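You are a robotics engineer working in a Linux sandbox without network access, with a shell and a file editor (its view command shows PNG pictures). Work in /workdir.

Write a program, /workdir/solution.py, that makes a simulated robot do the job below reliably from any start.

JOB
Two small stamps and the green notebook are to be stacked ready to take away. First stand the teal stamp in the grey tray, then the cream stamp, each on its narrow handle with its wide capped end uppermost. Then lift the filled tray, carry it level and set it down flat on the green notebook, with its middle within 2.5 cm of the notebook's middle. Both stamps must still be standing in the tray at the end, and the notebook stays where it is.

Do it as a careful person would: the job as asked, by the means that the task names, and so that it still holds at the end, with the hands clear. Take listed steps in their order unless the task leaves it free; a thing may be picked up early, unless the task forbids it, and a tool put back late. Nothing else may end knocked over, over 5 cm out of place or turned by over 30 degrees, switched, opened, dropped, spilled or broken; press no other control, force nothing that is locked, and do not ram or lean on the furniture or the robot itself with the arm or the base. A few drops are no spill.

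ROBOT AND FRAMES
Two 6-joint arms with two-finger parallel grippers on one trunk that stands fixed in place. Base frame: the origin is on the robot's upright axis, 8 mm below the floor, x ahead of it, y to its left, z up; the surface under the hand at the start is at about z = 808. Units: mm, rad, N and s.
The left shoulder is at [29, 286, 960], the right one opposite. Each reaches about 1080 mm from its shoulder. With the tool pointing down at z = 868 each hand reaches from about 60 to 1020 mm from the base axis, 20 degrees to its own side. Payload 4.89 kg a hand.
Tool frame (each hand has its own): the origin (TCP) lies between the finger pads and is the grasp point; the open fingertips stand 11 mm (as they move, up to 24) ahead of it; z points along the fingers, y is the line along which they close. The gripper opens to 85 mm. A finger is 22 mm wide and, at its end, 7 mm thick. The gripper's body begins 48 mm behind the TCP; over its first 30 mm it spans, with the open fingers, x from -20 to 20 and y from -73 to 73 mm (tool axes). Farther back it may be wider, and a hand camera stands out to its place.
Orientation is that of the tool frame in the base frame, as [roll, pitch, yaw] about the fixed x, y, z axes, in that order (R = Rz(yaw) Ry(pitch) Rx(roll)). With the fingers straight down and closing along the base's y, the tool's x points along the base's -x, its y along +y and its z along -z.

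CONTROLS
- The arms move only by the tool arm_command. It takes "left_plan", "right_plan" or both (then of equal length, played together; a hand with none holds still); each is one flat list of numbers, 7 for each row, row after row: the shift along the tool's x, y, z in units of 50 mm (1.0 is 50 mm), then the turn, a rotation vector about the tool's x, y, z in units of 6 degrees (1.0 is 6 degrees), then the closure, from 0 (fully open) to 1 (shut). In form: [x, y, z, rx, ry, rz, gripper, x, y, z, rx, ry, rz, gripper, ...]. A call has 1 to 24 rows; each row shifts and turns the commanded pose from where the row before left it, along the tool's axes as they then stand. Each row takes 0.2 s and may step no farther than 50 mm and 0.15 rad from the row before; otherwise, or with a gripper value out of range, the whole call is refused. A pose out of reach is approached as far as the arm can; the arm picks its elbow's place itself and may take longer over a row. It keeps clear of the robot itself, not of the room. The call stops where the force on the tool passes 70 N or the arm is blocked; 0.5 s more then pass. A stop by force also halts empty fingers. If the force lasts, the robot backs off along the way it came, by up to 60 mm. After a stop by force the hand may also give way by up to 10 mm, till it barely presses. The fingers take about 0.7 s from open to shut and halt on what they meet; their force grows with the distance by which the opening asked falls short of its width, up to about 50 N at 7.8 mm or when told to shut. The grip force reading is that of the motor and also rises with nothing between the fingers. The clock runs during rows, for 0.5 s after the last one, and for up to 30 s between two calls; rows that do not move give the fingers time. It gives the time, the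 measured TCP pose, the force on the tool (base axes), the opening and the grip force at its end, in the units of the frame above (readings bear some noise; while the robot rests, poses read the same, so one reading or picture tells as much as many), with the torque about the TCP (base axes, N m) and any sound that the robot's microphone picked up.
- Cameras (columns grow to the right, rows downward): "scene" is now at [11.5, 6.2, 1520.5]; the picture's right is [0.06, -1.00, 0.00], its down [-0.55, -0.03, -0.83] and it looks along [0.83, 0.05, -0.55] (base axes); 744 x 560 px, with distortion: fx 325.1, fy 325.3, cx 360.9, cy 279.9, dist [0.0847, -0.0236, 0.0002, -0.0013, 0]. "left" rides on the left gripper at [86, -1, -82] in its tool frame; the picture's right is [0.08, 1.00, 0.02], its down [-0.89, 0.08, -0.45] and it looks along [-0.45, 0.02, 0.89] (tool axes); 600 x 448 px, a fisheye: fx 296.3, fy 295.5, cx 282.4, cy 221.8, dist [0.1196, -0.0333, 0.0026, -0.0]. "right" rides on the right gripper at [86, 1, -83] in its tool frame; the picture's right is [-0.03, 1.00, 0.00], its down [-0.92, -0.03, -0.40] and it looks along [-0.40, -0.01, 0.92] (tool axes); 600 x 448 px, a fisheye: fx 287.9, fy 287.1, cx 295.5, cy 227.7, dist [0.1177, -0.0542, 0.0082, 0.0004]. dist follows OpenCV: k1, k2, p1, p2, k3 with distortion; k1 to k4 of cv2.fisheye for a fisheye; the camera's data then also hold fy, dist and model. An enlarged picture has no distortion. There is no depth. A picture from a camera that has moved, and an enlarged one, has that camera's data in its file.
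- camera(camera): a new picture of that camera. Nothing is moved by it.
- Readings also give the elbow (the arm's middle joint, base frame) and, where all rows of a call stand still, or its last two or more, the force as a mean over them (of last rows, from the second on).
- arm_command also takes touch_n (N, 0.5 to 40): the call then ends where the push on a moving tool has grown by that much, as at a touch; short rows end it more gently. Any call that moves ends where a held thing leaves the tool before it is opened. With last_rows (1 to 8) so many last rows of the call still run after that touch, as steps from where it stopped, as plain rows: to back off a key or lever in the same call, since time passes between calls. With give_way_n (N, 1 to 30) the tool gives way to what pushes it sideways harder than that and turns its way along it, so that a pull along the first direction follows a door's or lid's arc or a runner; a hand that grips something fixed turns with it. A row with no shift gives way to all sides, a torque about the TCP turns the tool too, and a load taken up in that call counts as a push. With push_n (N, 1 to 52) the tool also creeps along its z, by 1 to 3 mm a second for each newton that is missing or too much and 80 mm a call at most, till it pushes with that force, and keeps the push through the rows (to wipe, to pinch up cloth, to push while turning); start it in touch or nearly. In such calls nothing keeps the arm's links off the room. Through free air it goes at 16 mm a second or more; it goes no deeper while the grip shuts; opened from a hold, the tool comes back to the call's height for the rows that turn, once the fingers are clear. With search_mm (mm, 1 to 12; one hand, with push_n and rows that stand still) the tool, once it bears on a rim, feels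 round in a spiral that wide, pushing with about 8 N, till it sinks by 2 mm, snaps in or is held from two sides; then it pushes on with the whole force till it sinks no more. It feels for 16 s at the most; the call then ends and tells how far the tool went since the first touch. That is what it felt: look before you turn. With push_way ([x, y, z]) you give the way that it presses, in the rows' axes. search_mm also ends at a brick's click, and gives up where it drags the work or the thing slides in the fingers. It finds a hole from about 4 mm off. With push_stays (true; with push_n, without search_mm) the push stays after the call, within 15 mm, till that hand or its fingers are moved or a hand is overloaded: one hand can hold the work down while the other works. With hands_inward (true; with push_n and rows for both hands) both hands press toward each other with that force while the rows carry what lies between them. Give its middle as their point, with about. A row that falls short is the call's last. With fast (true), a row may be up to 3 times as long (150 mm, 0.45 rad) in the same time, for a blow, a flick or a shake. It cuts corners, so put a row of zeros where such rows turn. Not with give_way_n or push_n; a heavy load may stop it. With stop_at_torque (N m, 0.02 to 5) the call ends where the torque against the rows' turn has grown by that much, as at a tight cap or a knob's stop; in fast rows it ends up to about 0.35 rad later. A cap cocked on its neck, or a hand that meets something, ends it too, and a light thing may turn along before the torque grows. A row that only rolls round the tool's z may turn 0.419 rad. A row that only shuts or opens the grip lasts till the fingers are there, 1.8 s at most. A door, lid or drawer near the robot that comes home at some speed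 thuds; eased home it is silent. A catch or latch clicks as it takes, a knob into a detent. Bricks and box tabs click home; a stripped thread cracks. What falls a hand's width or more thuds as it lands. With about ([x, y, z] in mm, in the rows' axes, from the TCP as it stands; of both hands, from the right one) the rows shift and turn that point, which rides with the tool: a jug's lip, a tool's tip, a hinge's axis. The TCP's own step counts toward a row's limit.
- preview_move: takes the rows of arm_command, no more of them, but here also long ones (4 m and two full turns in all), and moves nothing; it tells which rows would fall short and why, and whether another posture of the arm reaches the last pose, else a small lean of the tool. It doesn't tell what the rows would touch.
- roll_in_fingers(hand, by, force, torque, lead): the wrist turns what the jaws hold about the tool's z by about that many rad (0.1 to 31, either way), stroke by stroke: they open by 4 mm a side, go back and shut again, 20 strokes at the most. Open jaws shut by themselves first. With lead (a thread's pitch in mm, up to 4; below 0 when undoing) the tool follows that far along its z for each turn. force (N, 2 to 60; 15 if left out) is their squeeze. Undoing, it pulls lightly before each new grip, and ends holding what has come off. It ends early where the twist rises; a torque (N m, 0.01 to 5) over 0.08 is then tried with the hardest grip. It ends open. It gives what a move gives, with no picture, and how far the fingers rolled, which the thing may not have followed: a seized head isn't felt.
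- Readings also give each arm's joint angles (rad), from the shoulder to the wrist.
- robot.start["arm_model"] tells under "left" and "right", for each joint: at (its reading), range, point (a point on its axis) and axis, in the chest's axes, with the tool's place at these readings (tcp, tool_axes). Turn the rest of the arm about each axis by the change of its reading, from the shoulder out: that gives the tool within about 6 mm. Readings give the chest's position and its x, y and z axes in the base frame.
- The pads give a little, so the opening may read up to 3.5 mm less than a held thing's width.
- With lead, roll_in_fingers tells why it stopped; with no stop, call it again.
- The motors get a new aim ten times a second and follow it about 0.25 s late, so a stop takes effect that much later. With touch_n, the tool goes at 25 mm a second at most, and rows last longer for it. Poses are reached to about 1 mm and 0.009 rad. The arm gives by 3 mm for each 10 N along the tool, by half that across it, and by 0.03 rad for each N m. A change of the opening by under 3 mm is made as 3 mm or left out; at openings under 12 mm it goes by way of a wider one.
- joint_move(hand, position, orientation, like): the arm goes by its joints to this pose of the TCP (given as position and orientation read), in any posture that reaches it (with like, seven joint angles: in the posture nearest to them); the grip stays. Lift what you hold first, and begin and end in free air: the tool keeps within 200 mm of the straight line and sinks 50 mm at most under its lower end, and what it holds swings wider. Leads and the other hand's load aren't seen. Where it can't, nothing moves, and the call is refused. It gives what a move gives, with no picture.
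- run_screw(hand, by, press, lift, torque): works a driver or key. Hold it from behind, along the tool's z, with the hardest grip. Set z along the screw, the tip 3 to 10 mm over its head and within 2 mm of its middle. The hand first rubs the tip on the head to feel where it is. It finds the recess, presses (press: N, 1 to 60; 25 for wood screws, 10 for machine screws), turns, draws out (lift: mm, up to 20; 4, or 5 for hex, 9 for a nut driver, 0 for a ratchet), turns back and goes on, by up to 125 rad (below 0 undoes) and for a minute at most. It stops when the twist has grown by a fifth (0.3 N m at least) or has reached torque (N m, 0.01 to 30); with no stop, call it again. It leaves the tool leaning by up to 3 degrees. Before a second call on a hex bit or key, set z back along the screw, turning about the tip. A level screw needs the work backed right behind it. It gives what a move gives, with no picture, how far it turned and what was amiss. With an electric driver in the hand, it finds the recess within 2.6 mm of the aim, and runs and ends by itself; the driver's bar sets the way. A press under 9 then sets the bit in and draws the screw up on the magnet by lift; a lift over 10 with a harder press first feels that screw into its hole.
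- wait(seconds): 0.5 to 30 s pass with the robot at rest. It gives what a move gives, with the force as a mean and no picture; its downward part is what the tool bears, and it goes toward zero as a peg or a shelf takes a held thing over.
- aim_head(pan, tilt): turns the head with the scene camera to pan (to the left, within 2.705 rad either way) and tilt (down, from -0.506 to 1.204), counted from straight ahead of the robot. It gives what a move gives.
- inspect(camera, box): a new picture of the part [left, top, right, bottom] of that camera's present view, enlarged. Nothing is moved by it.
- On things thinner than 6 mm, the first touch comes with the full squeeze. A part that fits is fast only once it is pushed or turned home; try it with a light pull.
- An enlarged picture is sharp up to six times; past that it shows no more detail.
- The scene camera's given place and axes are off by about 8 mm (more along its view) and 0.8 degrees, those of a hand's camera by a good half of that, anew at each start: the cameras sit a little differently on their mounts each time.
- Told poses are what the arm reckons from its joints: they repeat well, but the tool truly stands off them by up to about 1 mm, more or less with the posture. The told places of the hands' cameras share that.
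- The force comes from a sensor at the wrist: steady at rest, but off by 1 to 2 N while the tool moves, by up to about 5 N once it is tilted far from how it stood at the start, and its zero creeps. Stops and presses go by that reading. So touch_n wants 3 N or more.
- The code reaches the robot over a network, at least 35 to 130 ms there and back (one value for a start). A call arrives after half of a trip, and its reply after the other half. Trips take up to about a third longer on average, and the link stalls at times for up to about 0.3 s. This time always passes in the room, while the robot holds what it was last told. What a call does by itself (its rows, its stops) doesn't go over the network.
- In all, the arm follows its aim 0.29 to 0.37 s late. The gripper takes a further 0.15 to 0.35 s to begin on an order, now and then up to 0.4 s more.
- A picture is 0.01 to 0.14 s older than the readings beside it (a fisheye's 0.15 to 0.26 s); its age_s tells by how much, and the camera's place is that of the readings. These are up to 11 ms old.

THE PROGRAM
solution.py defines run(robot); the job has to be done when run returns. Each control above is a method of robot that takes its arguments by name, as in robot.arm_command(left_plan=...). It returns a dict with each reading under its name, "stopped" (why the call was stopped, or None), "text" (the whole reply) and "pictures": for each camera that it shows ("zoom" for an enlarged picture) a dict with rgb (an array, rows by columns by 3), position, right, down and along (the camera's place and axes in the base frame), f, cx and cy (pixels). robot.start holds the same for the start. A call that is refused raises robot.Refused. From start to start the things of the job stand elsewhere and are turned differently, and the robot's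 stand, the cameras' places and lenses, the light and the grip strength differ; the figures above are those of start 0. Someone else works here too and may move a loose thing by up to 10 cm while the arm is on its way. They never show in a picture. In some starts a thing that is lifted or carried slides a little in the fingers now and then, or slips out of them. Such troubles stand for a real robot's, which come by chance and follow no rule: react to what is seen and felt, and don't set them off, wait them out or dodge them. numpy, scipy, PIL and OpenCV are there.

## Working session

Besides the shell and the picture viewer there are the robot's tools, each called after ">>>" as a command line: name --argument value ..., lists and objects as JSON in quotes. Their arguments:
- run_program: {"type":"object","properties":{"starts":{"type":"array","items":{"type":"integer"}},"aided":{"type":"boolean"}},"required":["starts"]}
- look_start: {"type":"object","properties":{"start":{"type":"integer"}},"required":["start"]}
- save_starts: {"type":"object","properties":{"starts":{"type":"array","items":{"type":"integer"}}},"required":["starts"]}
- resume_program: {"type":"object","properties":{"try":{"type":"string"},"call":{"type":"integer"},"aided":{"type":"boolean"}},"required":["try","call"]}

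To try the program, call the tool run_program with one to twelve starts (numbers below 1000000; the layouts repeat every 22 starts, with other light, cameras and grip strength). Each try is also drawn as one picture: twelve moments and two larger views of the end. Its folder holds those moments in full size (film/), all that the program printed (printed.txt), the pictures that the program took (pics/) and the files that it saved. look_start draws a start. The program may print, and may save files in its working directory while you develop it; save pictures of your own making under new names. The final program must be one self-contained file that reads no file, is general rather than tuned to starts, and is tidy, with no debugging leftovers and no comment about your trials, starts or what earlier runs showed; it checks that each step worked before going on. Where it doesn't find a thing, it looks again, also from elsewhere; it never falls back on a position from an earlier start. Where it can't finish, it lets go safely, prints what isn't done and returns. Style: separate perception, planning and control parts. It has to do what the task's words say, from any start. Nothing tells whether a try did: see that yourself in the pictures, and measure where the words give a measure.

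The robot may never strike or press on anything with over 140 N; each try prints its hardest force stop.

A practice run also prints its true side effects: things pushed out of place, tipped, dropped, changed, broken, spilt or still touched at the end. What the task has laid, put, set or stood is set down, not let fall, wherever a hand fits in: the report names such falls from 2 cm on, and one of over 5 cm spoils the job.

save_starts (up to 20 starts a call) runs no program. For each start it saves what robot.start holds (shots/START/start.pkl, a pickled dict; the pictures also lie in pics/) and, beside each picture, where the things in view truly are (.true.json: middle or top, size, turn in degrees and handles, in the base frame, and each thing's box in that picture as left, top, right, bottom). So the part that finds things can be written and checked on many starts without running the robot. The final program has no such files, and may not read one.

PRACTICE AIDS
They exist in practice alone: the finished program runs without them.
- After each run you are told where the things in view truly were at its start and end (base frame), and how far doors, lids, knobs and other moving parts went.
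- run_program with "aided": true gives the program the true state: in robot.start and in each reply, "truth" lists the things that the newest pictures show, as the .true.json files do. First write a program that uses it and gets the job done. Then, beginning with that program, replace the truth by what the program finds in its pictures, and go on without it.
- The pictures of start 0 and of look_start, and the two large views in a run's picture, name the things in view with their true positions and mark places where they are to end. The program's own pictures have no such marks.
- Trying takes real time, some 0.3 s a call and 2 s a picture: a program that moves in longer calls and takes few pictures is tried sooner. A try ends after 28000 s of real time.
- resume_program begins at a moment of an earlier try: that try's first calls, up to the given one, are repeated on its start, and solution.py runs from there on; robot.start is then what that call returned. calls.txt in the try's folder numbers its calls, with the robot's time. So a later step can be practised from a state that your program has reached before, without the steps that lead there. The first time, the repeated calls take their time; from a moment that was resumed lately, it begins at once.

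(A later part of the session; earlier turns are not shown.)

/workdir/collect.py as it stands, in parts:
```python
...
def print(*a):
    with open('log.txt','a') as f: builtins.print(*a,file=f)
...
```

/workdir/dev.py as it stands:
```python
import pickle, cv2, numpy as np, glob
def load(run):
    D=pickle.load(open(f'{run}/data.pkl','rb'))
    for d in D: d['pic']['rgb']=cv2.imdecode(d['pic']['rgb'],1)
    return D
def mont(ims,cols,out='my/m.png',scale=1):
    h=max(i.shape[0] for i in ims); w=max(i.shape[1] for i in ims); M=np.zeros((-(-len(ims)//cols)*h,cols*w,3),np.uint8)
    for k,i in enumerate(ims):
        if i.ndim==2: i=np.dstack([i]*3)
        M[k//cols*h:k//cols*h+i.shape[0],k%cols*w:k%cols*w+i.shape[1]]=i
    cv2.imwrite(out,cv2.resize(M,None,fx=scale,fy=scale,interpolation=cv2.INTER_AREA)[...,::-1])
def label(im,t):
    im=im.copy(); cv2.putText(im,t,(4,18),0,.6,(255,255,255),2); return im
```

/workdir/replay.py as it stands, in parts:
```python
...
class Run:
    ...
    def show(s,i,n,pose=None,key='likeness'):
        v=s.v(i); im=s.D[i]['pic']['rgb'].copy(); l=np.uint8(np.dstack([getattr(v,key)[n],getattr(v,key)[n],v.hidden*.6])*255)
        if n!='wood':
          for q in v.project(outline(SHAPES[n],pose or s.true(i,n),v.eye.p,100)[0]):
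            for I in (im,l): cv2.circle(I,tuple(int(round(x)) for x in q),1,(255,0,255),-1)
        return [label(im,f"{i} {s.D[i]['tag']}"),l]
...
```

>>> run_program --starts '[42,43,44,45,46,47,48,49,50,51]' --aided true

```text
start 42: the program ran to its end; ended at 166 s after 98 calls; force stops 0; side effects: none; picture: runs/013_start42/film.png
truly, at the start (base frame, mm): teal stamp middle [604.0, -49.0, 823.0], turned -80.0 degrees; grey stamp tray top [514.0, 107.0, 811.0], turned -98.0 degrees; cream stamp middle [624.0, -155.0, 823.0], turned -105.0 degrees; grey stamp tray middle [514.0, 107.0, 818.0], turned -98.0 degrees; green notebook middle [839.0, 6.0, 814.0], turned 28.0 degrees; violet ink pad lid middle [733.0, -418.0, 819.0], turned to -0.0 degrees (shut 0.0, open 178.0); violet ink pad middle [733.0, -419.0, 812.0], turned -108.0 degrees; cream stamp cap middle [624.0, -155.0, 837.0], turned -105.0 degrees; teal stamp cap middle [604.0, -49.0, 837.0], turned -80.0 degrees; stamped sheet middle [823.0, -237.0, 808.0], its own corners [[728.0, -128.0, 810.0], [718.0, -340.0, 808.0], [923.0, -347.0, 811.0], [928.0, -133.0, 808.0]], 100% lying open; pink stamp middle [891.0, -485.0, 826.0], turned -51.0 degrees; pink stamp cap middle [891.0, -485.0, 813.0], turned -51.0 degrees
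truly, at the end (base frame, mm): teal stamp middle [857.0, -26.0, 840.0], turned -103.0 degrees; grey stamp tray top [842.0, 7.0, 824.0], turned -143.0 degrees; cream stamp middle [814.0, 31.0, 840.0], turned -113.0 degrees; grey stamp tray middle [842.0, 7.0, 831.0], turned -143.0 degrees; green notebook middle [839.0, 6.0, 814.0], turned 28.0 degrees
truly, parts that move: violet ink pad lid turns from 0 (shut) to 178 (open) degrees: -0 at the start, -0 to -0 on the way, -0 at the end; red ink pad lid turns from 0 (shut) to 178 (open) degrees: -0 at the start, -0 to -0 on the way, -0 at the end
INJECT drop cream
Trying again to stand the cream stamp in the tray: it slipped out of the fingers.

start 43: the program ran to its end; ended at 150 s after 79 calls; force stops 0; side effects: none; picture: runs/013_start43/film.png
truly, at the start (base frame, mm): teal stamp middle [655.0, 7.0, 819.0], turned -88.0 degrees; grey stamp tray top [718.0, 214.0, 807.0], turned -78.0 degrees; cream stamp middle [660.0, -111.0, 819.0], turned -75.0 degrees; grey stamp tray middle [718.0, 214.0, 814.0], turned -78.0 degrees; green notebook middle [968.0, 181.0, 810.0], turned -177.0 degrees; cream stamp cap middle [660.0, -111.0, 833.0], turned -75.0 degrees; teal stamp cap middle [655.0, 7.0, 833.0], turned -88.0 degrees; blank white sheet middle [785.0, 520.0, 804.0], its own corners [[695.0, 612.0, 806.0], [729.0, 405.0, 807.0], [875.0, 428.0, 804.0], [841.0, 635.0, 804.0]], 100% lying open; stamped sheet middle [876.0, -147.0, 804.0], its own corners [[769.0, -51.0, 806.0], [784.0, -263.0, 804.0], [988.0, -246.0, 807.0], [968.0, -32.0, 804.0]], 100% lying open; violet ink pad lid middle [812.0, -387.0, 815.0], turned to -0.0 degrees (shut 0.0, open 178.0); violet ink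 pad middle [812.0, -388.0, 809.0], turned -88.0 degrees
truly, at the end (base frame, mm): teal stamp middle [991.0, 208.0, 836.0], turned -6.0 degrees; grey stamp tray top [965.0, 181.0, 820.0], turned -32.0 degrees; cream stamp middle [953.0, 146.0, 836.0], turned 14.0 degrees; grey stamp tray middle [965.0, 181.0, 827.0], turned -32.0 degrees; green notebook middle [968.0, 181.0, 810.0], turned -177.0 degrees
truly, parts that move: violet ink pad lid turns from 0 (shut) to 178 (open) degrees: -0 at the start, -0 to -0 on the way, -0 at the end; red ink pad lid turns from 0 (shut) to 178 (open) degrees: -0 at the start, -0 to -0 on the way, -0 at the end
INJECT dest teal

start 44: the program ran to its end; ended at 153 s after 90 calls; force stops 0; side effects: none; picture: runs/013_start44/film.png
truly, at the start (base frame, mm): teal stamp middle [664.0, -119.0, 824.0], turned -97.0 degrees; grey stamp tray top [677.0, 102.0, 812.0], turned -110.0 degrees; cream stamp middle [637.0, -223.0, 824.0], turned -94.0 degrees; grey stamp tray middle [677.0, 102.0, 819.0], turned -110.0 degrees; green notebook middle [939.0, 26.0, 814.0], turned -147.0 degrees; cream stamp cap middle [637.0, -223.0, 838.0], turned -94.0 degrees; teal stamp cap middle [664.0, -119.0, 838.0], turned -97.0 degrees; stamped sheet middle [855.0, -316.0, 808.0], its own corners [[770.0, -199.0, 810.0], [741.0, -410.0, 808.0], [944.0, -435.0, 811.0], [968.0, -222.0, 808.0]], 100% lying open; violet ink pad lid middle [777.0, -536.0, 820.0], turned to -0.0 degrees (shut 0.0, open 178.0); violet ink pad middle [776.0, -537.0, 813.0], turned -142.0 degrees
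truly, at the end (base frame, mm): teal stamp middle [967.0, 4.0, 841.0], turned -84.0 degrees; grey stamp tray top [936.0, 24.0, 825.0], turned -110.0 degrees; cream stamp middle [899.0, 29.0, 841.0], turned -74.0 degrees; grey stamp tray middle [936.0, 24.0, 832.0], turned -110.0 degrees; green notebook middle [939.0, 26.0, 814.0], turned -147.0 degrees
truly, parts that move: violet ink pad lid turns from 0 (shut) to 178 (open) degrees: -0 at the start, -0 to -0 on the way, -0 at the end; red ink pad lid turns from 0 (shut) to 178 (open) degrees: -0 at the start, -0 to -0 on the way, -0 at the end
INJECT moved teal
Trying again to stand the teal stamp in the tray: it was no longer in its place.

start 45: the program ran to its end; ended at 168 s after 96 calls; force stops 0; side effects: none; picture: runs/013_start45/film.png
truly, at the start (base frame, mm): teal stamp middle [599.0, -83.0, 822.0], turned -85.0 degrees; grey stamp tray top [802.0, 132.0, 810.0], turned -82.0 degrees; cream stamp middle [600.0, -174.0, 822.0], turned -116.0 degrees; grey stamp tray middle [802.0, 132.0, 817.0], turned -82.0 degrees; green notebook middle [1005.0, 39.0, 813.0], turned -105.0 degrees; cream stamp cap middle [600.0, -174.0, 836.0], turned -116.0 degrees; teal stamp cap middle [599.0, -83.0, 836.0], turned -85.0 degrees; stamped sheet middle [792.0, -273.0, 807.0], its own corners [[709.0, -155.0, 809.0], [676.0, -365.0, 807.0], [879.0, -395.0, 810.0], [907.0, -182.0, 807.0]], 100% lying open
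truly, at the end (base frame, mm): teal stamp middle [1034.0, 21.0, 839.0], turned -68.0 degrees; grey stamp tray top [1003.0, 38.0, 823.0], turned -105.0 degrees; cream stamp middle [965.0, 40.0, 839.0], turned -90.0 degrees; grey stamp tray middle [1003.0, 38.0, 830.0], turned -105.0 degrees; green notebook middle [1005.0, 39.0, 813.0], turned -105.0 degrees
truly, parts that move: red ink pad lid turns from 0 (shut) to 178 (open) degrees: -0 at the start, -0 to -0 on the way, -0 at the end; violet ink pad lid turns from 0 (shut) to 178 (open) degrees: -0 at the start, -0 to -0 on the way, -0 at the end
INJECT drop cream
Trying again to stand the cream stamp in the tray: it slipped out of the fingers.

start 46: the program ran to its end; ended at 168 s after 95 calls; force stops 0; side effects: none; picture: runs/013_start46/film.png
truly, at the start (base frame, mm): teal stamp middle [624.0, -47.0, 810.0], turned -102.0 degrees; grey stamp tray top [532.0, 245.0, 798.0], turned -81.0 degrees; cream stamp middle [628.0, -125.0, 810.0], turned -74.0 degrees; grey stamp tray middle [532.0, 245.0, 805.0], turned -81.0 degrees; green notebook middle [909.0, 36.0, 801.0], turned 112.0 degrees; cream stamp cap middle [628.0, -125.0, 824.0], turned -74.0 degrees; violet ink pad lid middle [876.0, -387.0, 806.0], turned to -0.0 degrees (shut 0.0, open 178.0); violet ink pad middle [876.0, -388.0, 799.0], turned -99.0 degrees; stamped sheet middle [846.0, -191.0, 795.0], its own corners [[742.0, -91.0, 797.0], [750.0, -303.0, 794.0], [954.0, -293.0, 798.0], [941.0, -79.0, 794.0]], 100% lying open; teal stamp cap middle [624.0, -47.0, 824.0], turned -102.0 degrees; pink stamp middle [937.0, -433.0, 813.0], turned -26.0 degrees; pink stamp cap middle [937.0, -433.0, 799.0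], turned -26.0 degrees
truly, at the end (base frame, mm): teal stamp middle [944.0, 45.0, 827.0], turned -51.0 degrees; grey stamp tray top [908.0, 39.0, 811.0], turned -68.0 degrees; cream stamp middle [876.0, 17.0, 827.0], turned -18.0 degrees; grey stamp tray middle [908.0, 39.0, 818.0], turned -68.0 degrees; green notebook middle [909.0, 36.0, 801.0], turned 112.0 degrees
truly, parts that move: violet ink pad lid turns from 0 (shut) to 178 (open) degrees: -0 at the start, -0 to -0 on the way, -0 at the end; red ink pad lid turns from 0 (shut) to 178 (open) degrees: -0 at the start, -0 to -0 on the way, -0 at the end
INJECT moved tray
Trying again to set the filled tray on the notebook: it was no longer in its place.

start 47: the program ran to its end; ended at 175 s after 97 calls; force stops 0; side effects: none; picture: runs/013_start47/film.png
truly, at the start (base frame, mm): teal stamp middle [666.0, -43.0, 817.0], turned -83.0 degrees; grey stamp tray top [731.0, 171.0, 805.0], turned -70.0 degrees; cream stamp middle [683.0, -154.0, 817.0], turned -94.0 degrees; grey stamp tray middle [731.0, 171.0, 812.0], turned -70.0 degrees; green notebook middle [1050.0, 72.0, 807.0], turned -21.0 degrees; teal stamp cap middle [666.0, -43.0, 831.0], turned -83.0 degrees; cream stamp cap middle [683.0, -154.0, 831.0], turned -94.0 degrees; blank white sheet middle [848.0, 459.0, 801.0], its own corners [[765.0, 557.0, 804.0], [783.0, 348.0, 804.0], [930.0, 360.0, 801.0], [913.0, 570.0, 801.0]], 100% lying open
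truly, at the end (base frame, mm): teal stamp middle [1090.0, 76.0, 834.0], turned -32.0 degrees; grey stamp tray top [1054.0, 70.0, 818.0], turned -70.0 degrees; cream stamp middle [1023.0, 51.0, 834.0], turned -40.0 degrees; grey stamp tray middle [1054.0, 70.0, 825.0], turned -70.0 degrees; green notebook middle [1050.0, 72.0, 807.0], turned -21.0 degrees
truly, parts that move: violet ink pad lid turns from 0 (shut) to 178 (open) degrees: -0 at the start, -0 to -0 on the way, -0 at the end; red ink pad lid turns from 0 (shut) to 178 (open) degrees: -0 at the start, -0 to -0 on the way, -0 at the end
INJECT drop teal
Trying again to stand the teal stamp in the tray: it slipped out of the fingers.

start 48: the program ran to its end; ended at 142 s after 79 calls; force stops 0; side effects: none; picture: runs/013_start48/film.png
truly, at the start (base frame, mm): teal stamp middle [649.0, -6.0, 813.0], turned -84.0 degrees; grey stamp tray top [650.0, 100.0, 801.0], turned -95.0 degrees; cream stamp middle [673.0, -121.0, 813.0], turned -70.0 degrees; grey stamp tray middle [650.0, 100.0, 808.0], turned -95.0 degrees; green notebook middle [893.0, 90.0, 803.0], turned -13.0 degrees; cream stamp cap middle [673.0, -121.0, 827.0], turned -70.0 degrees; blank white sheet middle [799.0, 511.0, 797.0], its own corners [[708.0, 602.0, 800.0], [743.0, 395.0, 801.0], [889.0, 419.0, 797.0], [854.0, 626.0, 797.0]], 100% lying open; teal stamp cap middle [649.0, -6.0, 827.0], turned -84.0 degrees; stamped sheet middle [893.0, -156.0, 797.0], its own corners [[786.0, -60.0, 799.0], [802.0, -272.0, 797.0], [1005.0, -254.0, 800.0], [984.0, -41.0, 797.0]], 100% lying open; violet ink pad lid middle [923.0, -394.0, 809.0], turned to -0.0 degrees (shut 0.0, open 178.0); red ink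 pad lid middle [955.0, 583.0, 809.0], turned to -0.0 degrees (shut 0.0, open 178.0); violet ink pad middle [923.0, -395.0, 802.0], turned -83.0 degrees; red ink pad middle [954.0, 582.0, 802.0], turned -128.0 degrees
truly, at the end (base frame, mm): teal stamp middle [927.0, 106.0, 830.0], turned 28.0 degrees; grey stamp tray top [895.0, 89.0, 814.0], turned -49.0 degrees; cream stamp middle [873.0, 58.0, 830.0], turned 3.0 degrees; grey stamp tray middle [895.0, 89.0, 821.0], turned -49.0 degrees; green notebook middle [893.0, 90.0, 803.0], turned -13.0 degrees
truly, parts that move: violet ink pad lid turns from 0 (shut) to 178 (open) degrees: -0 at the start, -0 to -0 on the way, -0 at the end; red ink pad lid turns from 0 (shut) to 178 (open) degrees: -0 at the start, -0 to -0 on the way, -0 at the end
INJECT dest teal

start 49: the program ran to its end; ended at 180 s after 98 calls; force stops 0; side effects: none; picture: runs/013_start49/film.png
truly, at the start (base frame, mm): teal stamp middle [685.0, 4.0, 819.0], turned -106.0 degrees; grey stamp tray top [752.0, 225.0, 807.0], turned -99.0 degrees; cream stamp middle [682.0, -107.0, 819.0], turned -84.0 degrees; grey stamp tray middle [752.0, 225.0, 814.0], turned -99.0 degrees; green notebook middle [843.0, 65.0, 809.0], turned -73.0 degrees; cream stamp cap middle [682.0, -107.0, 833.0], turned -84.0 degrees; teal stamp cap middle [685.0, 4.0, 833.0], turned -106.0 degrees; stamped sheet middle [908.0, -171.0, 803.0], its own corners [[806.0, -69.0, 805.0], [810.0, -281.0, 803.0], [1015.0, -275.0, 806.0], [1006.0, -60.0, 803.0]], 100% lying open; violet ink pad lid middle [874.0, -346.0, 815.0], turned to -0.0 degrees (shut 0.0, open 178.0); violet ink pad middle [873.0, -346.0, 808.0], turned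 -140.0 degrees; blank white sheet middle [850.0, 500.0, 803.0], its own corners [[765.0, 596.0, 806.0], [789.0, 388.0, 807.0], [936.0, 404.0, 803.0], [912.0, 613.0, 803.0]], 100% lying open
truly, at the end (base frame, mm): teal stamp middle [873.0, 61.0, 836.0], turned -66.0 degrees; grey stamp tray top [843.0, 62.0, 820.0], turned -73.0 degrees; cream stamp middle [805.0, 45.0, 836.0], turned 93.0 degrees; grey stamp tray middle [843.0, 62.0, 827.0], turned -73.0 degrees; green notebook middle [843.0, 65.0, 809.0], turned -73.0 degrees
truly, parts that move: violet ink pad lid turns from 0 (shut) to 178 (open) degrees: -0 at the start, -0 to -0 on the way, -0 at the end; red ink pad lid turns from 0 (shut) to 178 (open) degrees: -0 at the start, -0 to -0 on the way, -0 at the end
INJECT drop cream
Trying again to stand the cream stamp in the tray: it slipped out of the fingers.

start 50: the program ran to its end; ended at 317 s after 188 calls; force stops 0; side effects: none; picture: runs/013_start50/film.png
truly, at the start (base frame, mm): teal stamp middle [633.0, -18.0, 809.0], turned -92.0 degrees; grey stamp tray top [766.0, 220.0, 797.0], turned -69.0 degrees; cream stamp middle [629.0, -125.0, 809.0], turned -103.0 degrees; grey stamp tray middle [766.0, 220.0, 804.0], turned -69.0 degrees; green notebook middle [987.0, 163.0, 800.0], turned 3.0 degrees; cream stamp cap middle [629.0, -125.0, 823.0], turned -103.0 degrees; teal stamp cap middle [633.0, -18.0, 823.0], turned -92.0 degrees; stamped sheet middle [853.0, -173.0, 794.0], its own corners [[748.0, -74.0, 796.0], [757.0, -286.0, 793.0], [962.0, -274.0, 797.0], [947.0, -60.0, 793.0]], 100% lying open; violet ink pad lid middle [850.0, -342.0, 805.0], turned to -0.0 degrees (shut 0.0, open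 178.0); violet ink pad middle [851.0, -343.0, 798.0], turned -32.0 degrees; blank white sheet middle [776.0, 496.0, 794.0], its own corners [[688.0, 590.0, 796.0], [717.0, 382.0, 797.0], [864.0, 403.0, 793.0], [834.0, 610.0, 793.0]], 100% lying open
truly, at the end (base frame, mm): teal stamp middle [1024.0, 197.0, 826.0], turned -36.0 degrees; grey stamp tray top [994.0, 163.0, 810.0], turned -97.0 degrees; cream stamp middle [955.0, 160.0, 826.0], turned -24.0 degrees; grey stamp tray middle [994.0, 163.0, 817.0], turned -97.0 degrees; green notebook middle [987.0, 163.0, 800.0], turned 3.0 degrees
truly, parts that move: violet ink pad lid turns from 0 (shut) to 178 (open) degrees: -0 at the start, -0 to -0 on the way, -0 at the end; red ink pad lid turns from 0 (shut) to 178 (open) degrees: -0 at the start, -0 to -0 on the way, -0 at the end
INJECT dest tray

start 51: the program ran to its end; ended at 141 s after 79 calls; force stops 0; side effects: none; picture: runs/013_start51/film.png
truly, at the start (base frame, mm): teal stamp middle [689.0, 6.0, 814.0], turned -102.0 degrees; grey stamp tray top [725.0, 222.0, 802.0], turned -80.0 degrees; cream stamp middle [689.0, -97.0, 814.0], turned -94.0 degrees; grey stamp tray middle [725.0, 222.0, 809.0], turned -80.0 degrees; green notebook middle [937.0, 108.0, 804.0], turned 10.0 degrees; cream stamp cap middle [689.0, -97.0, 828.0], turned -94.0 degrees; blank white sheet middle [817.0, 514.0, 798.0], its own corners [[727.0, 605.0, 801.0], [762.0, 398.0, 801.0], [908.0, 422.0, 798.0], [872.0, 630.0, 798.0]], 100% lying open; teal stamp cap middle [689.0, 6.0, 828.0], turned -102.0 degrees; red ink pad lid middle [951.0, 553.0, 810.0], turned to -0.0 degrees (shut 0.0, open 178.0); red ink pad middle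 [952.0, 552.0, 803.0], turned -83.0 degrees; violet ink pad lid middle [848.0, -360.0, 810.0], turned to -0.0 degrees (shut 0.0, open 178.0)
truly, at the end (base frame, mm): teal stamp middle [967.0, 81.0, 831.0], turned -114.0 degrees; grey stamp tray top [941.0, 108.0, 815.0], turned -126.0 degrees; cream stamp middle [909.0, 121.0, 831.0], turned -101.0 degrees; grey stamp tray middle [941.0, 108.0, 822.0], turned -126.0 degrees; green notebook middle [937.0, 108.0, 804.0], turned 10.0 degrees
truly, parts that move: red ink pad lid turns from 0 (shut) to 178 (open) degrees: -0 at the start, -0 to -0 on the way, -0 at the end; violet ink pad lid turns from 0 (shut) to 178 (open) degrees: -0 at the start, -0 to -0 on the way, -0 at the end
INJECT dest cream
```

```bash
cd /workdir && python summ.py 013; awk '/SHIFT/{f=1} f' runs/013_start50/log.txt | grep -vE "locate.look_at.visit|set_fingers" | cut -c1-175 | head -90
```

```text
013_start42 OK off3 nb0 tilt1 | te.89/2 g.84/1 | cr.80/2 g.89/1 | tr.92/2 g.90/2 | no.98/4 g.83/2 | none 0 t166.1 INJECT drop cream / cream:slip 
013_start43 OK off3 nb0 tilt1 | te.95/1 g.87/1 | cr.98/2 g.97/1 | tr.94/1 g.00/55 | no.96/3 g.00/2 | none 0 t149.6 INJECT dest teal 
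013_start44 OK off4 nb0 tilt0 | te.78/1 g.85/1 | cr.91/2 g.98/1 | tr.92/2 g.86/3 | no.96/3 g.00/3 | none 0 t153.2 INJECT moved teal / teal:gone 
013_start45 OK off2 nb0 tilt0 | te.84/1 g.84/0 | cr.97/2 g.99/1 | tr.84/2 g.88/1 | no.91/4 g.00/3 | none 0 t168.1 INJECT drop cream / cream:slip 
013_start46 OK off3 nb0 tilt1 | te.89/1 g.84/1 | cr.98/1 g.98/1 | tr.91/1 g.48/30 | no.97/4 g.00/2 | none 0 t168.2 INJECT moved tray / tray:gone 
013_start47 OK off4 nb0 tilt0 | te.85/1 g.83/1 | cr.83/1 g.88/2 | tr.81/3 g.85/3 | no.87/10 g.00/7 | none 0 t174.9 INJECT drop teal / teal:slip 
013_start48 OK off2 nb0 tilt0 | te.91/2 g.82/1 | cr.99/2 g.00/1 | tr.93/2 g.90/1 | no.97/4 g.95/4 | none 0 t141.8 INJECT dest teal 
013_start49 OK off3 nb0 tilt0 | te.92/4 g.86/1 | cr.90/4 g.66/6 | tr.91/4 g.90/2 | no.98/4 g.00/4 | none 0 t180.0 INJECT drop cream / cream:slip 
013_start50 OK off7 nb0 tilt10 | te.92/3 g.84/2 | cr.83/5 g.90/4 | tr.92/4 g.73/2 | no.95/10 g.00/66 | none 6 t317.0 INJECT dest tray 
013_start51 OK off4 nb0 tilt1 | te.88/2 g.79/2 | cr.99/2 g.97/2 | tr.96/1 g.91/2 | no.93/8 g.00/3 | none 0 t141.0 INJECT dest cream 
SHIFT notebook [-50.84606718 -48.16872008   0.        ]
      PLAN_TRANSFER tray tray_grasps notebook 420 [745, 263, 826] [0, 15, 22] o20 room 7.1 lift 34 -> [894, 131, 839] [0, 15, 67] (0.0s)
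102.5 l pick.move                    [744.9, 263.1, 876.1] F [0.3, -0.2, 0.0] w 20.4 gf 0.1
      PIC 21
      GLANCE pick.confirm tray [766, 219, 805] L0 s1.00 v0.82 err [0, -1, 1] T0 (0.1s)
107.3 l pick.lower                   [744.1, 263.2, 824.0] F [-0.3, -0.3, 0.1] w 20.4 gf 0.0 stopped in row 20 (left hand): the force on the tool changed by as muc
      LOWER pick -1.9 (0.0s)
108.6 l pick.rise.move               [744.0, 263.1, 825.9] F [0.2, -0.5, -0.3] w 20.4 gf 0.1
      PIC 22
      GLANCE pick.confirm tray [767, 219, 805] L0 s0.92 v0.65 err [1, -1, 1] T0 (0.1s)
      TRUE teal [804, 226, 813] y-44 t0 | cream [736, 198, 813] y-48 t0 | tray [766, 219, 804] y-69 t0 | notebook [987, 163, 800] y3 t0
114.4 l move                         [744.6, 263.1, 859.9] F [0.2, -0.7, -0.7] w 2.8 gf 45.6
      TRUE teal [805, 227, 847] y-43 t0 | cream [737, 198, 847] y-48 t0 | tray [767, 220, 838] y-68 t0 | notebook [987, 163, 800] y3 t0
118.3 l move                         [894.5, 131.1, 860.5] F [0.0, 0.2, 0.1] w 2.8 gf 46.1
      TRUE teal [963, 147, 844] y2 t0 | cream [935, 80, 844] y-2 t0 | tray [941, 117, 835] y-23 t0 | notebook [987, 163, 800] y3 t0
      PIC 23
      GLANCE set_down.displacement notebook [940, 116, 800] L0 s0.00 v0.37 err [-47, -47, 0] T0 (0.1s)
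      FIND set_down.displacement notebook NONE (0.1s)
121.0 l set_down.lower               [894.4, 131.3, 842.6] F [0.0, -0.2, 1.1] w 2.8 gf 45.1 stopped in row 10 (left hand): the force on the tool changed by as muc
      TRUE teal [963, 148, 826] y2 t0 | cream [935, 80, 826] y-2 t0 | tray [941, 117, 817] y-23 t0 | notebook [987, 163, 800] y3 t0
122.3 l set_down.lower               [894.4, 131.2, 842.5] F [0.0, 0.1, 0.7] w 2.8 gf 45.4 stopped in row 3 (left hand): the force on the tool changed by as much
      TRUE teal [963, 148, 827] y2 t1 | cream [935, 80, 826] y-2 t1 | tray [941, 117, 818] y-23 t1 | notebook [987, 163, 800] y3 t0
      LOWER set_down 3.6 (0.0s)
      TRUE teal [963, 147, 826] y2 t0 | cream [935, 80, 826] y-2 t0 | tray [941, 117, 817] y-23 t0 | notebook [987, 163, 800] y3 t0
126.2 l rise.move                    [894.0, 130.2, 892.3] F [-0.5, -0.6, -0.2] w 20.4 gf 0.1
      PIC 24
      PIC 25
      FIND review.locate.spot tray [940, 118, 819] L2 s1.00 v1.00 err [-1, 1, 2] T0 (0.1s)
      FIND review.spot teal [963, 148, 829] L1 s1.00 v1.00 err [0, 1, 3] T0 (0.4s)
      FIND review.spot cream [935, 80, 829] L1 s1.00 v1.00 err [0, 0, 3] T0 (0.4s)
      PIC 26
      PIC 27
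      FIND review.locate.spot notebook [991, 164, 800] L0 s1.00 v0.57 err [4, 1, 0] T0 (0.1s)
      PIC 28
      PIC 29
      FIND review.locate.spot notebook [991, 164, 800] L0 s1.00 v0.68 err [4, 1, 0] T0 (0.1s)
      PIC 30
      PIC 31
      FIND locate.spot notebook [991, 165, 800] L0 s1.00 v0.68 err [4, 2, 0] T0 (0.1s)
      PLAN_TRANSFER tray tray_grasps notebook 420 [894, 133, 839] [0, 15, 67] o20 room 7.1 lift 21 -> [993, 213, 839] [0, 15, -7] (0.0s)
149.0 l pick.move                    [893.6, 131.9, 888.7] F [0.5, 0.0, 0.6] w 20.4 gf 0.1
      PIC 32
      GLANCE pick.confirm tray [942, 116, 818] L0 s0.92 v0.81 err [1, -1, 1] T0 (0.1s)
154.1 l pick.lower                   [892.8, 132.0, 835.9] F [-0.4, 0.5, 1.9] w 20.4 gf 0.1 stopped in row 22 (left hand): the force on the tool changed by as muc
      TRUE teal [910, 152, 827] y39 t10 | cream [818, 102, 810] y173 t101 | tray [938, 117, 822] y-23 t10 | notebook [987, 163, 800] y3 t0
      LOWER pick -3.0 (0.0s)
155.3 l pick.rise.move               [892.9, 132.1, 836.9] F [0.6, -0.2, 1.3] w 20.4 gf 0.3
      TRUE teal [914, 152, 826] y39 t0 | cream [808, 109, 805] y-121 t87 | tray [940, 117, 817] y-23 t0 | notebook [987, 163, 800] y3 t0
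      PIC 33
      GLANCE pick.confirm tray [942, 117, 818] L0 s0.80 v0.62 err [2, 0, 1] T0 (0.1s)
      TRUE teal [913, 152, 827] y39 t0 | cream [808, 109, 805] y-121 t87 | tray [938, 118, 817] y-23 t0 | notebook [987, 163, 800] y3 t0
160.5 l move                         [894.6, 133.2, 859.3] F [0.0, -0.4, -1.0] w 2.8 gf 45.8
      TRUE teal [915, 152, 848] y39 t1 | cream [808, 109, 805] y-121 t87 | tray [940, 118, 839] y-23 t1 | notebook [987, 163, 800] y3 t0
164.6 l move                         [993.1, 212.9, 858.5] F [-0.1, -0.5, -0.6] w 2.8 gf 45.5
      TRUE teal [1017, 197, 847] y-36 t1 | cream [808, 109, 805] y-121 t87 | tray [990, 164, 838] y-97 t1 | notebook [987, 163, 800] y3 t0
      PIC 34
      GLANCE set_down.displacement notebook [990, 164, 800] L0 s0.95 v0.41 err [3, 1, 0] T0 (0.1s)
      FIND set_down.displacement notebook [990, 164, 800] L0 s0.95 v0.41 err [3, 1, 0] T0 (0.1s)
167.6 l set_down.lower               [993.5, 213.0, 838.2] F [-1.2, 0.0, 1.2] w 2.8 gf 45.3 stopped in row 11 (left hand): the force on the tool changed by as muc
      TRUE teal [1017, 197, 827] y-36 t1 | cream [808, 109, 805] y-121 t87 | tray [991, 164, 818] y-97 t1 | notebook [987, 163, 800] y3 t0
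      LOWER set_down -0.7 (0.0s)
      TRUE teal [1017, 197, 826] y-36 t0 | cream [808, 109, 805] y-121 t87 | tray [991, 164, 817] y-97 t0 | notebook [987, 163, 800] y3 t0
171.3 l rise.move                    [993.4, 213.4, 887.8] F [-0.5, -0.2, -0.4] w 20.4 gf 0.1
      TRUE teal [1021, 197, 826] y-36 t0 | cream [808, 109, 805] y-121 t87 | tray [991, 164, 817] y-97 t0 | notebook [987, 163, 800] y3 t0
      PIC 35
      PIC 36
      FIND review.locate.spot tray [989, 164, 820] L1 s0.93 v0.98 err [-2, 0, 3] T0 (0.1s)
      FIND review.spot teal [1020, 197, 829] L1 s0.94 v1.00 err [-1, 0, 3] T0 (0.4s)
      FIND review.spot cream NONE (0.0s)
      PIC 37
      PIC 38
      FIND review.locate.spot cream NONE (0.6s)
181.4 l review.locate.leads.look_at.visit.move [926.2, 213.8, 1044.0] F [-0.3, -0.5, -0.3] w 20.4 gf 0.1
      PIC 39
183.3 l review.locate.leads.look_at.visit.move [898.1, 117.8, 1044.0] F [0.4, -0.3, -0.2] w 20.4 gf 0.1
      PIC 40
      FIND review.locate.leads.spot cream [808, 108, 808] L80 s0.89 v1.00 err [0, -1, 3] T87 (0.3s)
      PIC 41
      PIC 42
      FIND review.locate.spot cream [808, 109, 808] L85 s0.96 v1.00 err [0, 0, 3] T87 (0.3s)
      PIC 43
      PIC 44
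      FIND review.locate.spot notebook [992, 164, 800] L0 s1.00 v0.66 err [5, 1, 0] T0 (0.1s)
      PIC 45
      PIC 46
      FIND locate.spot cream [808, 109, 808] L86 s0.97 v1.00 err [0, 0, 3] T87 (0.3s)
      PLAN_TRANSFER cream standing_grasps tray 420 NONE (0.0s)
      PLAN_TRANSFER cream standing_grasps tray -420 NONE (0.0s)
      PLAN_TRANSFER cream standing_grasps table 420 NONE (0.0s)
      PLAN_TRANSFER cream standing_grasps table -420 NONE (0.0s)
```

```bash
cd /workdir && grep -h "GLANCE set_down.displacement notebook" runs/009*/log.txt runs/01*/log.txt | sed -E 's/.* s([-0-9.]+) v([0-9.]+) err (\[.*\]).*/v\2 s\1 \3/' | sort | tr '\n' ';'; echo; echo; grep -h "GLANCE set_down.displacement tray" runs/009*/log.txt runs/01*/log.txt | sed -E 's/.* s([-0-9.]+) v([0-9.]+) err (\[.*\]).*/s\1 v\2 \3/' | sort | head -30| tr '\n' ';'; echo; echo;  grep -H "FIND set_down.displacement" runs/009*/log.txt runs/01*/log.txt | grep -v NONE | python -c "
import sys,re
for l in sys.stdin:
    e=eval(re.search(r'err (\[.*?\])',l)[1])
    if abs(e[0])+abs(e[1])>9: print(l.strip()[5:140])
"
cat > /tmp/a.py <<'E'
from replay import *
ims=[]
for run in ['013_start50','013_start51','013_start45']:
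    r=Run('runs/'+run); idx=[i for i,d in enumerate(r.D) if 'displacement' in d['tag']]
    i=23 if run.endswith('50') else idx[-1]
    ims+=[r.show(i-2,'notebook')[0],r.show(i,'notebook')[0]]
mont(ims)
E
PYTHONPATH=. python /tmp/a.py; grep -n "def mont" -A8 dev.py
```

```text
v0.15 s1.00 [2, 4, 0];v0.16 s1.00 [-1, 2, 0];v0.16 s1.00 [-2, 2, 0];v0.21 s1.00 [-2, 3, -1];v0.24 s0.83 [2, 1, 1];v0.28 s1.00 [-1, 2, -1];v0.29 s1.00 [3, -3, 0];v0.30 s1.00 [2, 2, 0];v0.31 s1.00 [-1, 2, 0];v0.31 s1.00 [0, -2, 0];v0.32 s0.95 [3, -1, -1];v0.32 s1.00 [-1, 2, -1];v0.32 s1.00 [-3, -1, 0];v0.33 s1.00 [1, -2, 0];v0.34 s1.00 [4, 0, 1];v0.35 s0.91 [4, -2, -2];v0.35 s0.98 [4, 0, 1];v0.35 s1.00 [1, -1, -1];v0.37 s0.00 [-47, -47, 0];v0.37 s0.97 [4, -2, 0];v0.37 s1.00 [2, 0, 0];v0.38 s0.96 [3, 2, 1];v0.39 s1.00 [-2, 1, 0];v0.39 s1.00 [4, 1, 0];v0.40 s0.95 [4, 0, 0];v0.41 s0.95 [3, 1, 0];v0.42 s1.00 [0, 2, -1];v0.43 s1.00 [3, 1, 0];v0.44 s1.00 [-2, -2, 0];v0.44 s1.00 [0, 2, 0];v0.45 s0.98 [-1, 0, 0];v0.60 s1.00 [6, -3, 0];

s0.00 v0.62 [-44, 33, 1];s0.40 v0.60 [140, 681, 0];s0.43 v0.12 [-4, 6, 1];s0.43 v0.58 [139, 588, 0];s0.43 v0.59 [139, 588, 0];s0.50 v0.55 [115, 681, 0];s0.77 v0.67 [1, 0, 1];s0.79 v0.77 [0, 1, -1];s0.80 v0.60 [1, 0, 0];s0.81 v0.60 [1, 1, 1];s0.81 v0.73 [1, 1, 0];s0.82 v0.74 [1, 0, -1];s0.83 v0.58 [-1, 0, -2];s0.83 v0.59 [0, -1, 0];s0.85 v0.61 [0, 0, -1];s0.86 v0.60 [8, 0, 0];s0.88 v0.60 [1, -1, 0];s0.88 v0.79 [0, 1, -1];s0.88 v0.81 [-1, -1, 0];s0.89 v0.59 [-1, 0, 0];s0.89 v0.59 [-1, 0, 0];s0.89 v0.60 [0, 0, 0];s0.89 v0.72 [-1, 0, -1];s0.89 v0.78 [1, 0, -1];s0.90 v0.11 [0, -1, 0];s0.90 v0.59 [-1, -2, 1];s0.90 v0.60 [-2, 0, 0];s0.90 v0.60 [0, -1, 0];s0.90 v0.62 [0, 0, 0];s0.90 v0.62 [1, 0, 0];

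010_start26/log.txt:      FIND set_down.displacement tray [618, 102, 808] L0 s0.88 v0.53 err [-32, 2, 0] T0 (0.1s)
011_start26/log.txt:      FIND set_down.displacement tray [616, 102, 808] L0 s0.88 v0.52 err [-34, 2, 0] T0 (0.1s)
012_start37/log.txt:      FIND set_down.displacement tray [671, 62, 807] L0 s0.85 v0.58 err [-32, 10, 0] T0 (0.1s)
013_start44/log.txt:      FIND set_down.displacement tray [685, 98, 819] L0 s0.80 v0.71 err [8, -4, 0] T0 (0.1s)
6:def mont(ims,cols,out='my/m.png',scale=1):
7-    h=max(i.shape[0] for i in ims); w=max(i.shape[1] for i in ims); M=np.zeros((-(-len(ims)//cols)*h,cols*w,3),np.uint8)
8-    for k,i in enumerate(ims):
9-        if i.ndim==2: i=np.dstack([i]*3)
10-        M[k//cols*h:k//cols*h+i.shape[0],k%cols*w:k%cols*w+i.shape[1]]=i
11-    cv2.imwrite(out,cv2.resize(M,None,fx=scale,fy=scale,interpolation=cv2.INTER_AREA)[...,::-1])
12-def label(im,t):
13-    im=im.copy(); cv2.putText(im,t,(4,18),0,.6,(255,255,255),2); return imTraceback (most recent call last):
  File "/tmp/a.py", line 1, in <module>
    from replay import *
  File "/workdir/replay.py", line 1, in <module>
    from dev import *
  File "/workdir/dev.py", line 1, in <module>
    import pickle, cv2, numpy as np, glob
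ModuleNotFoundError: No module named 'cv2'
```

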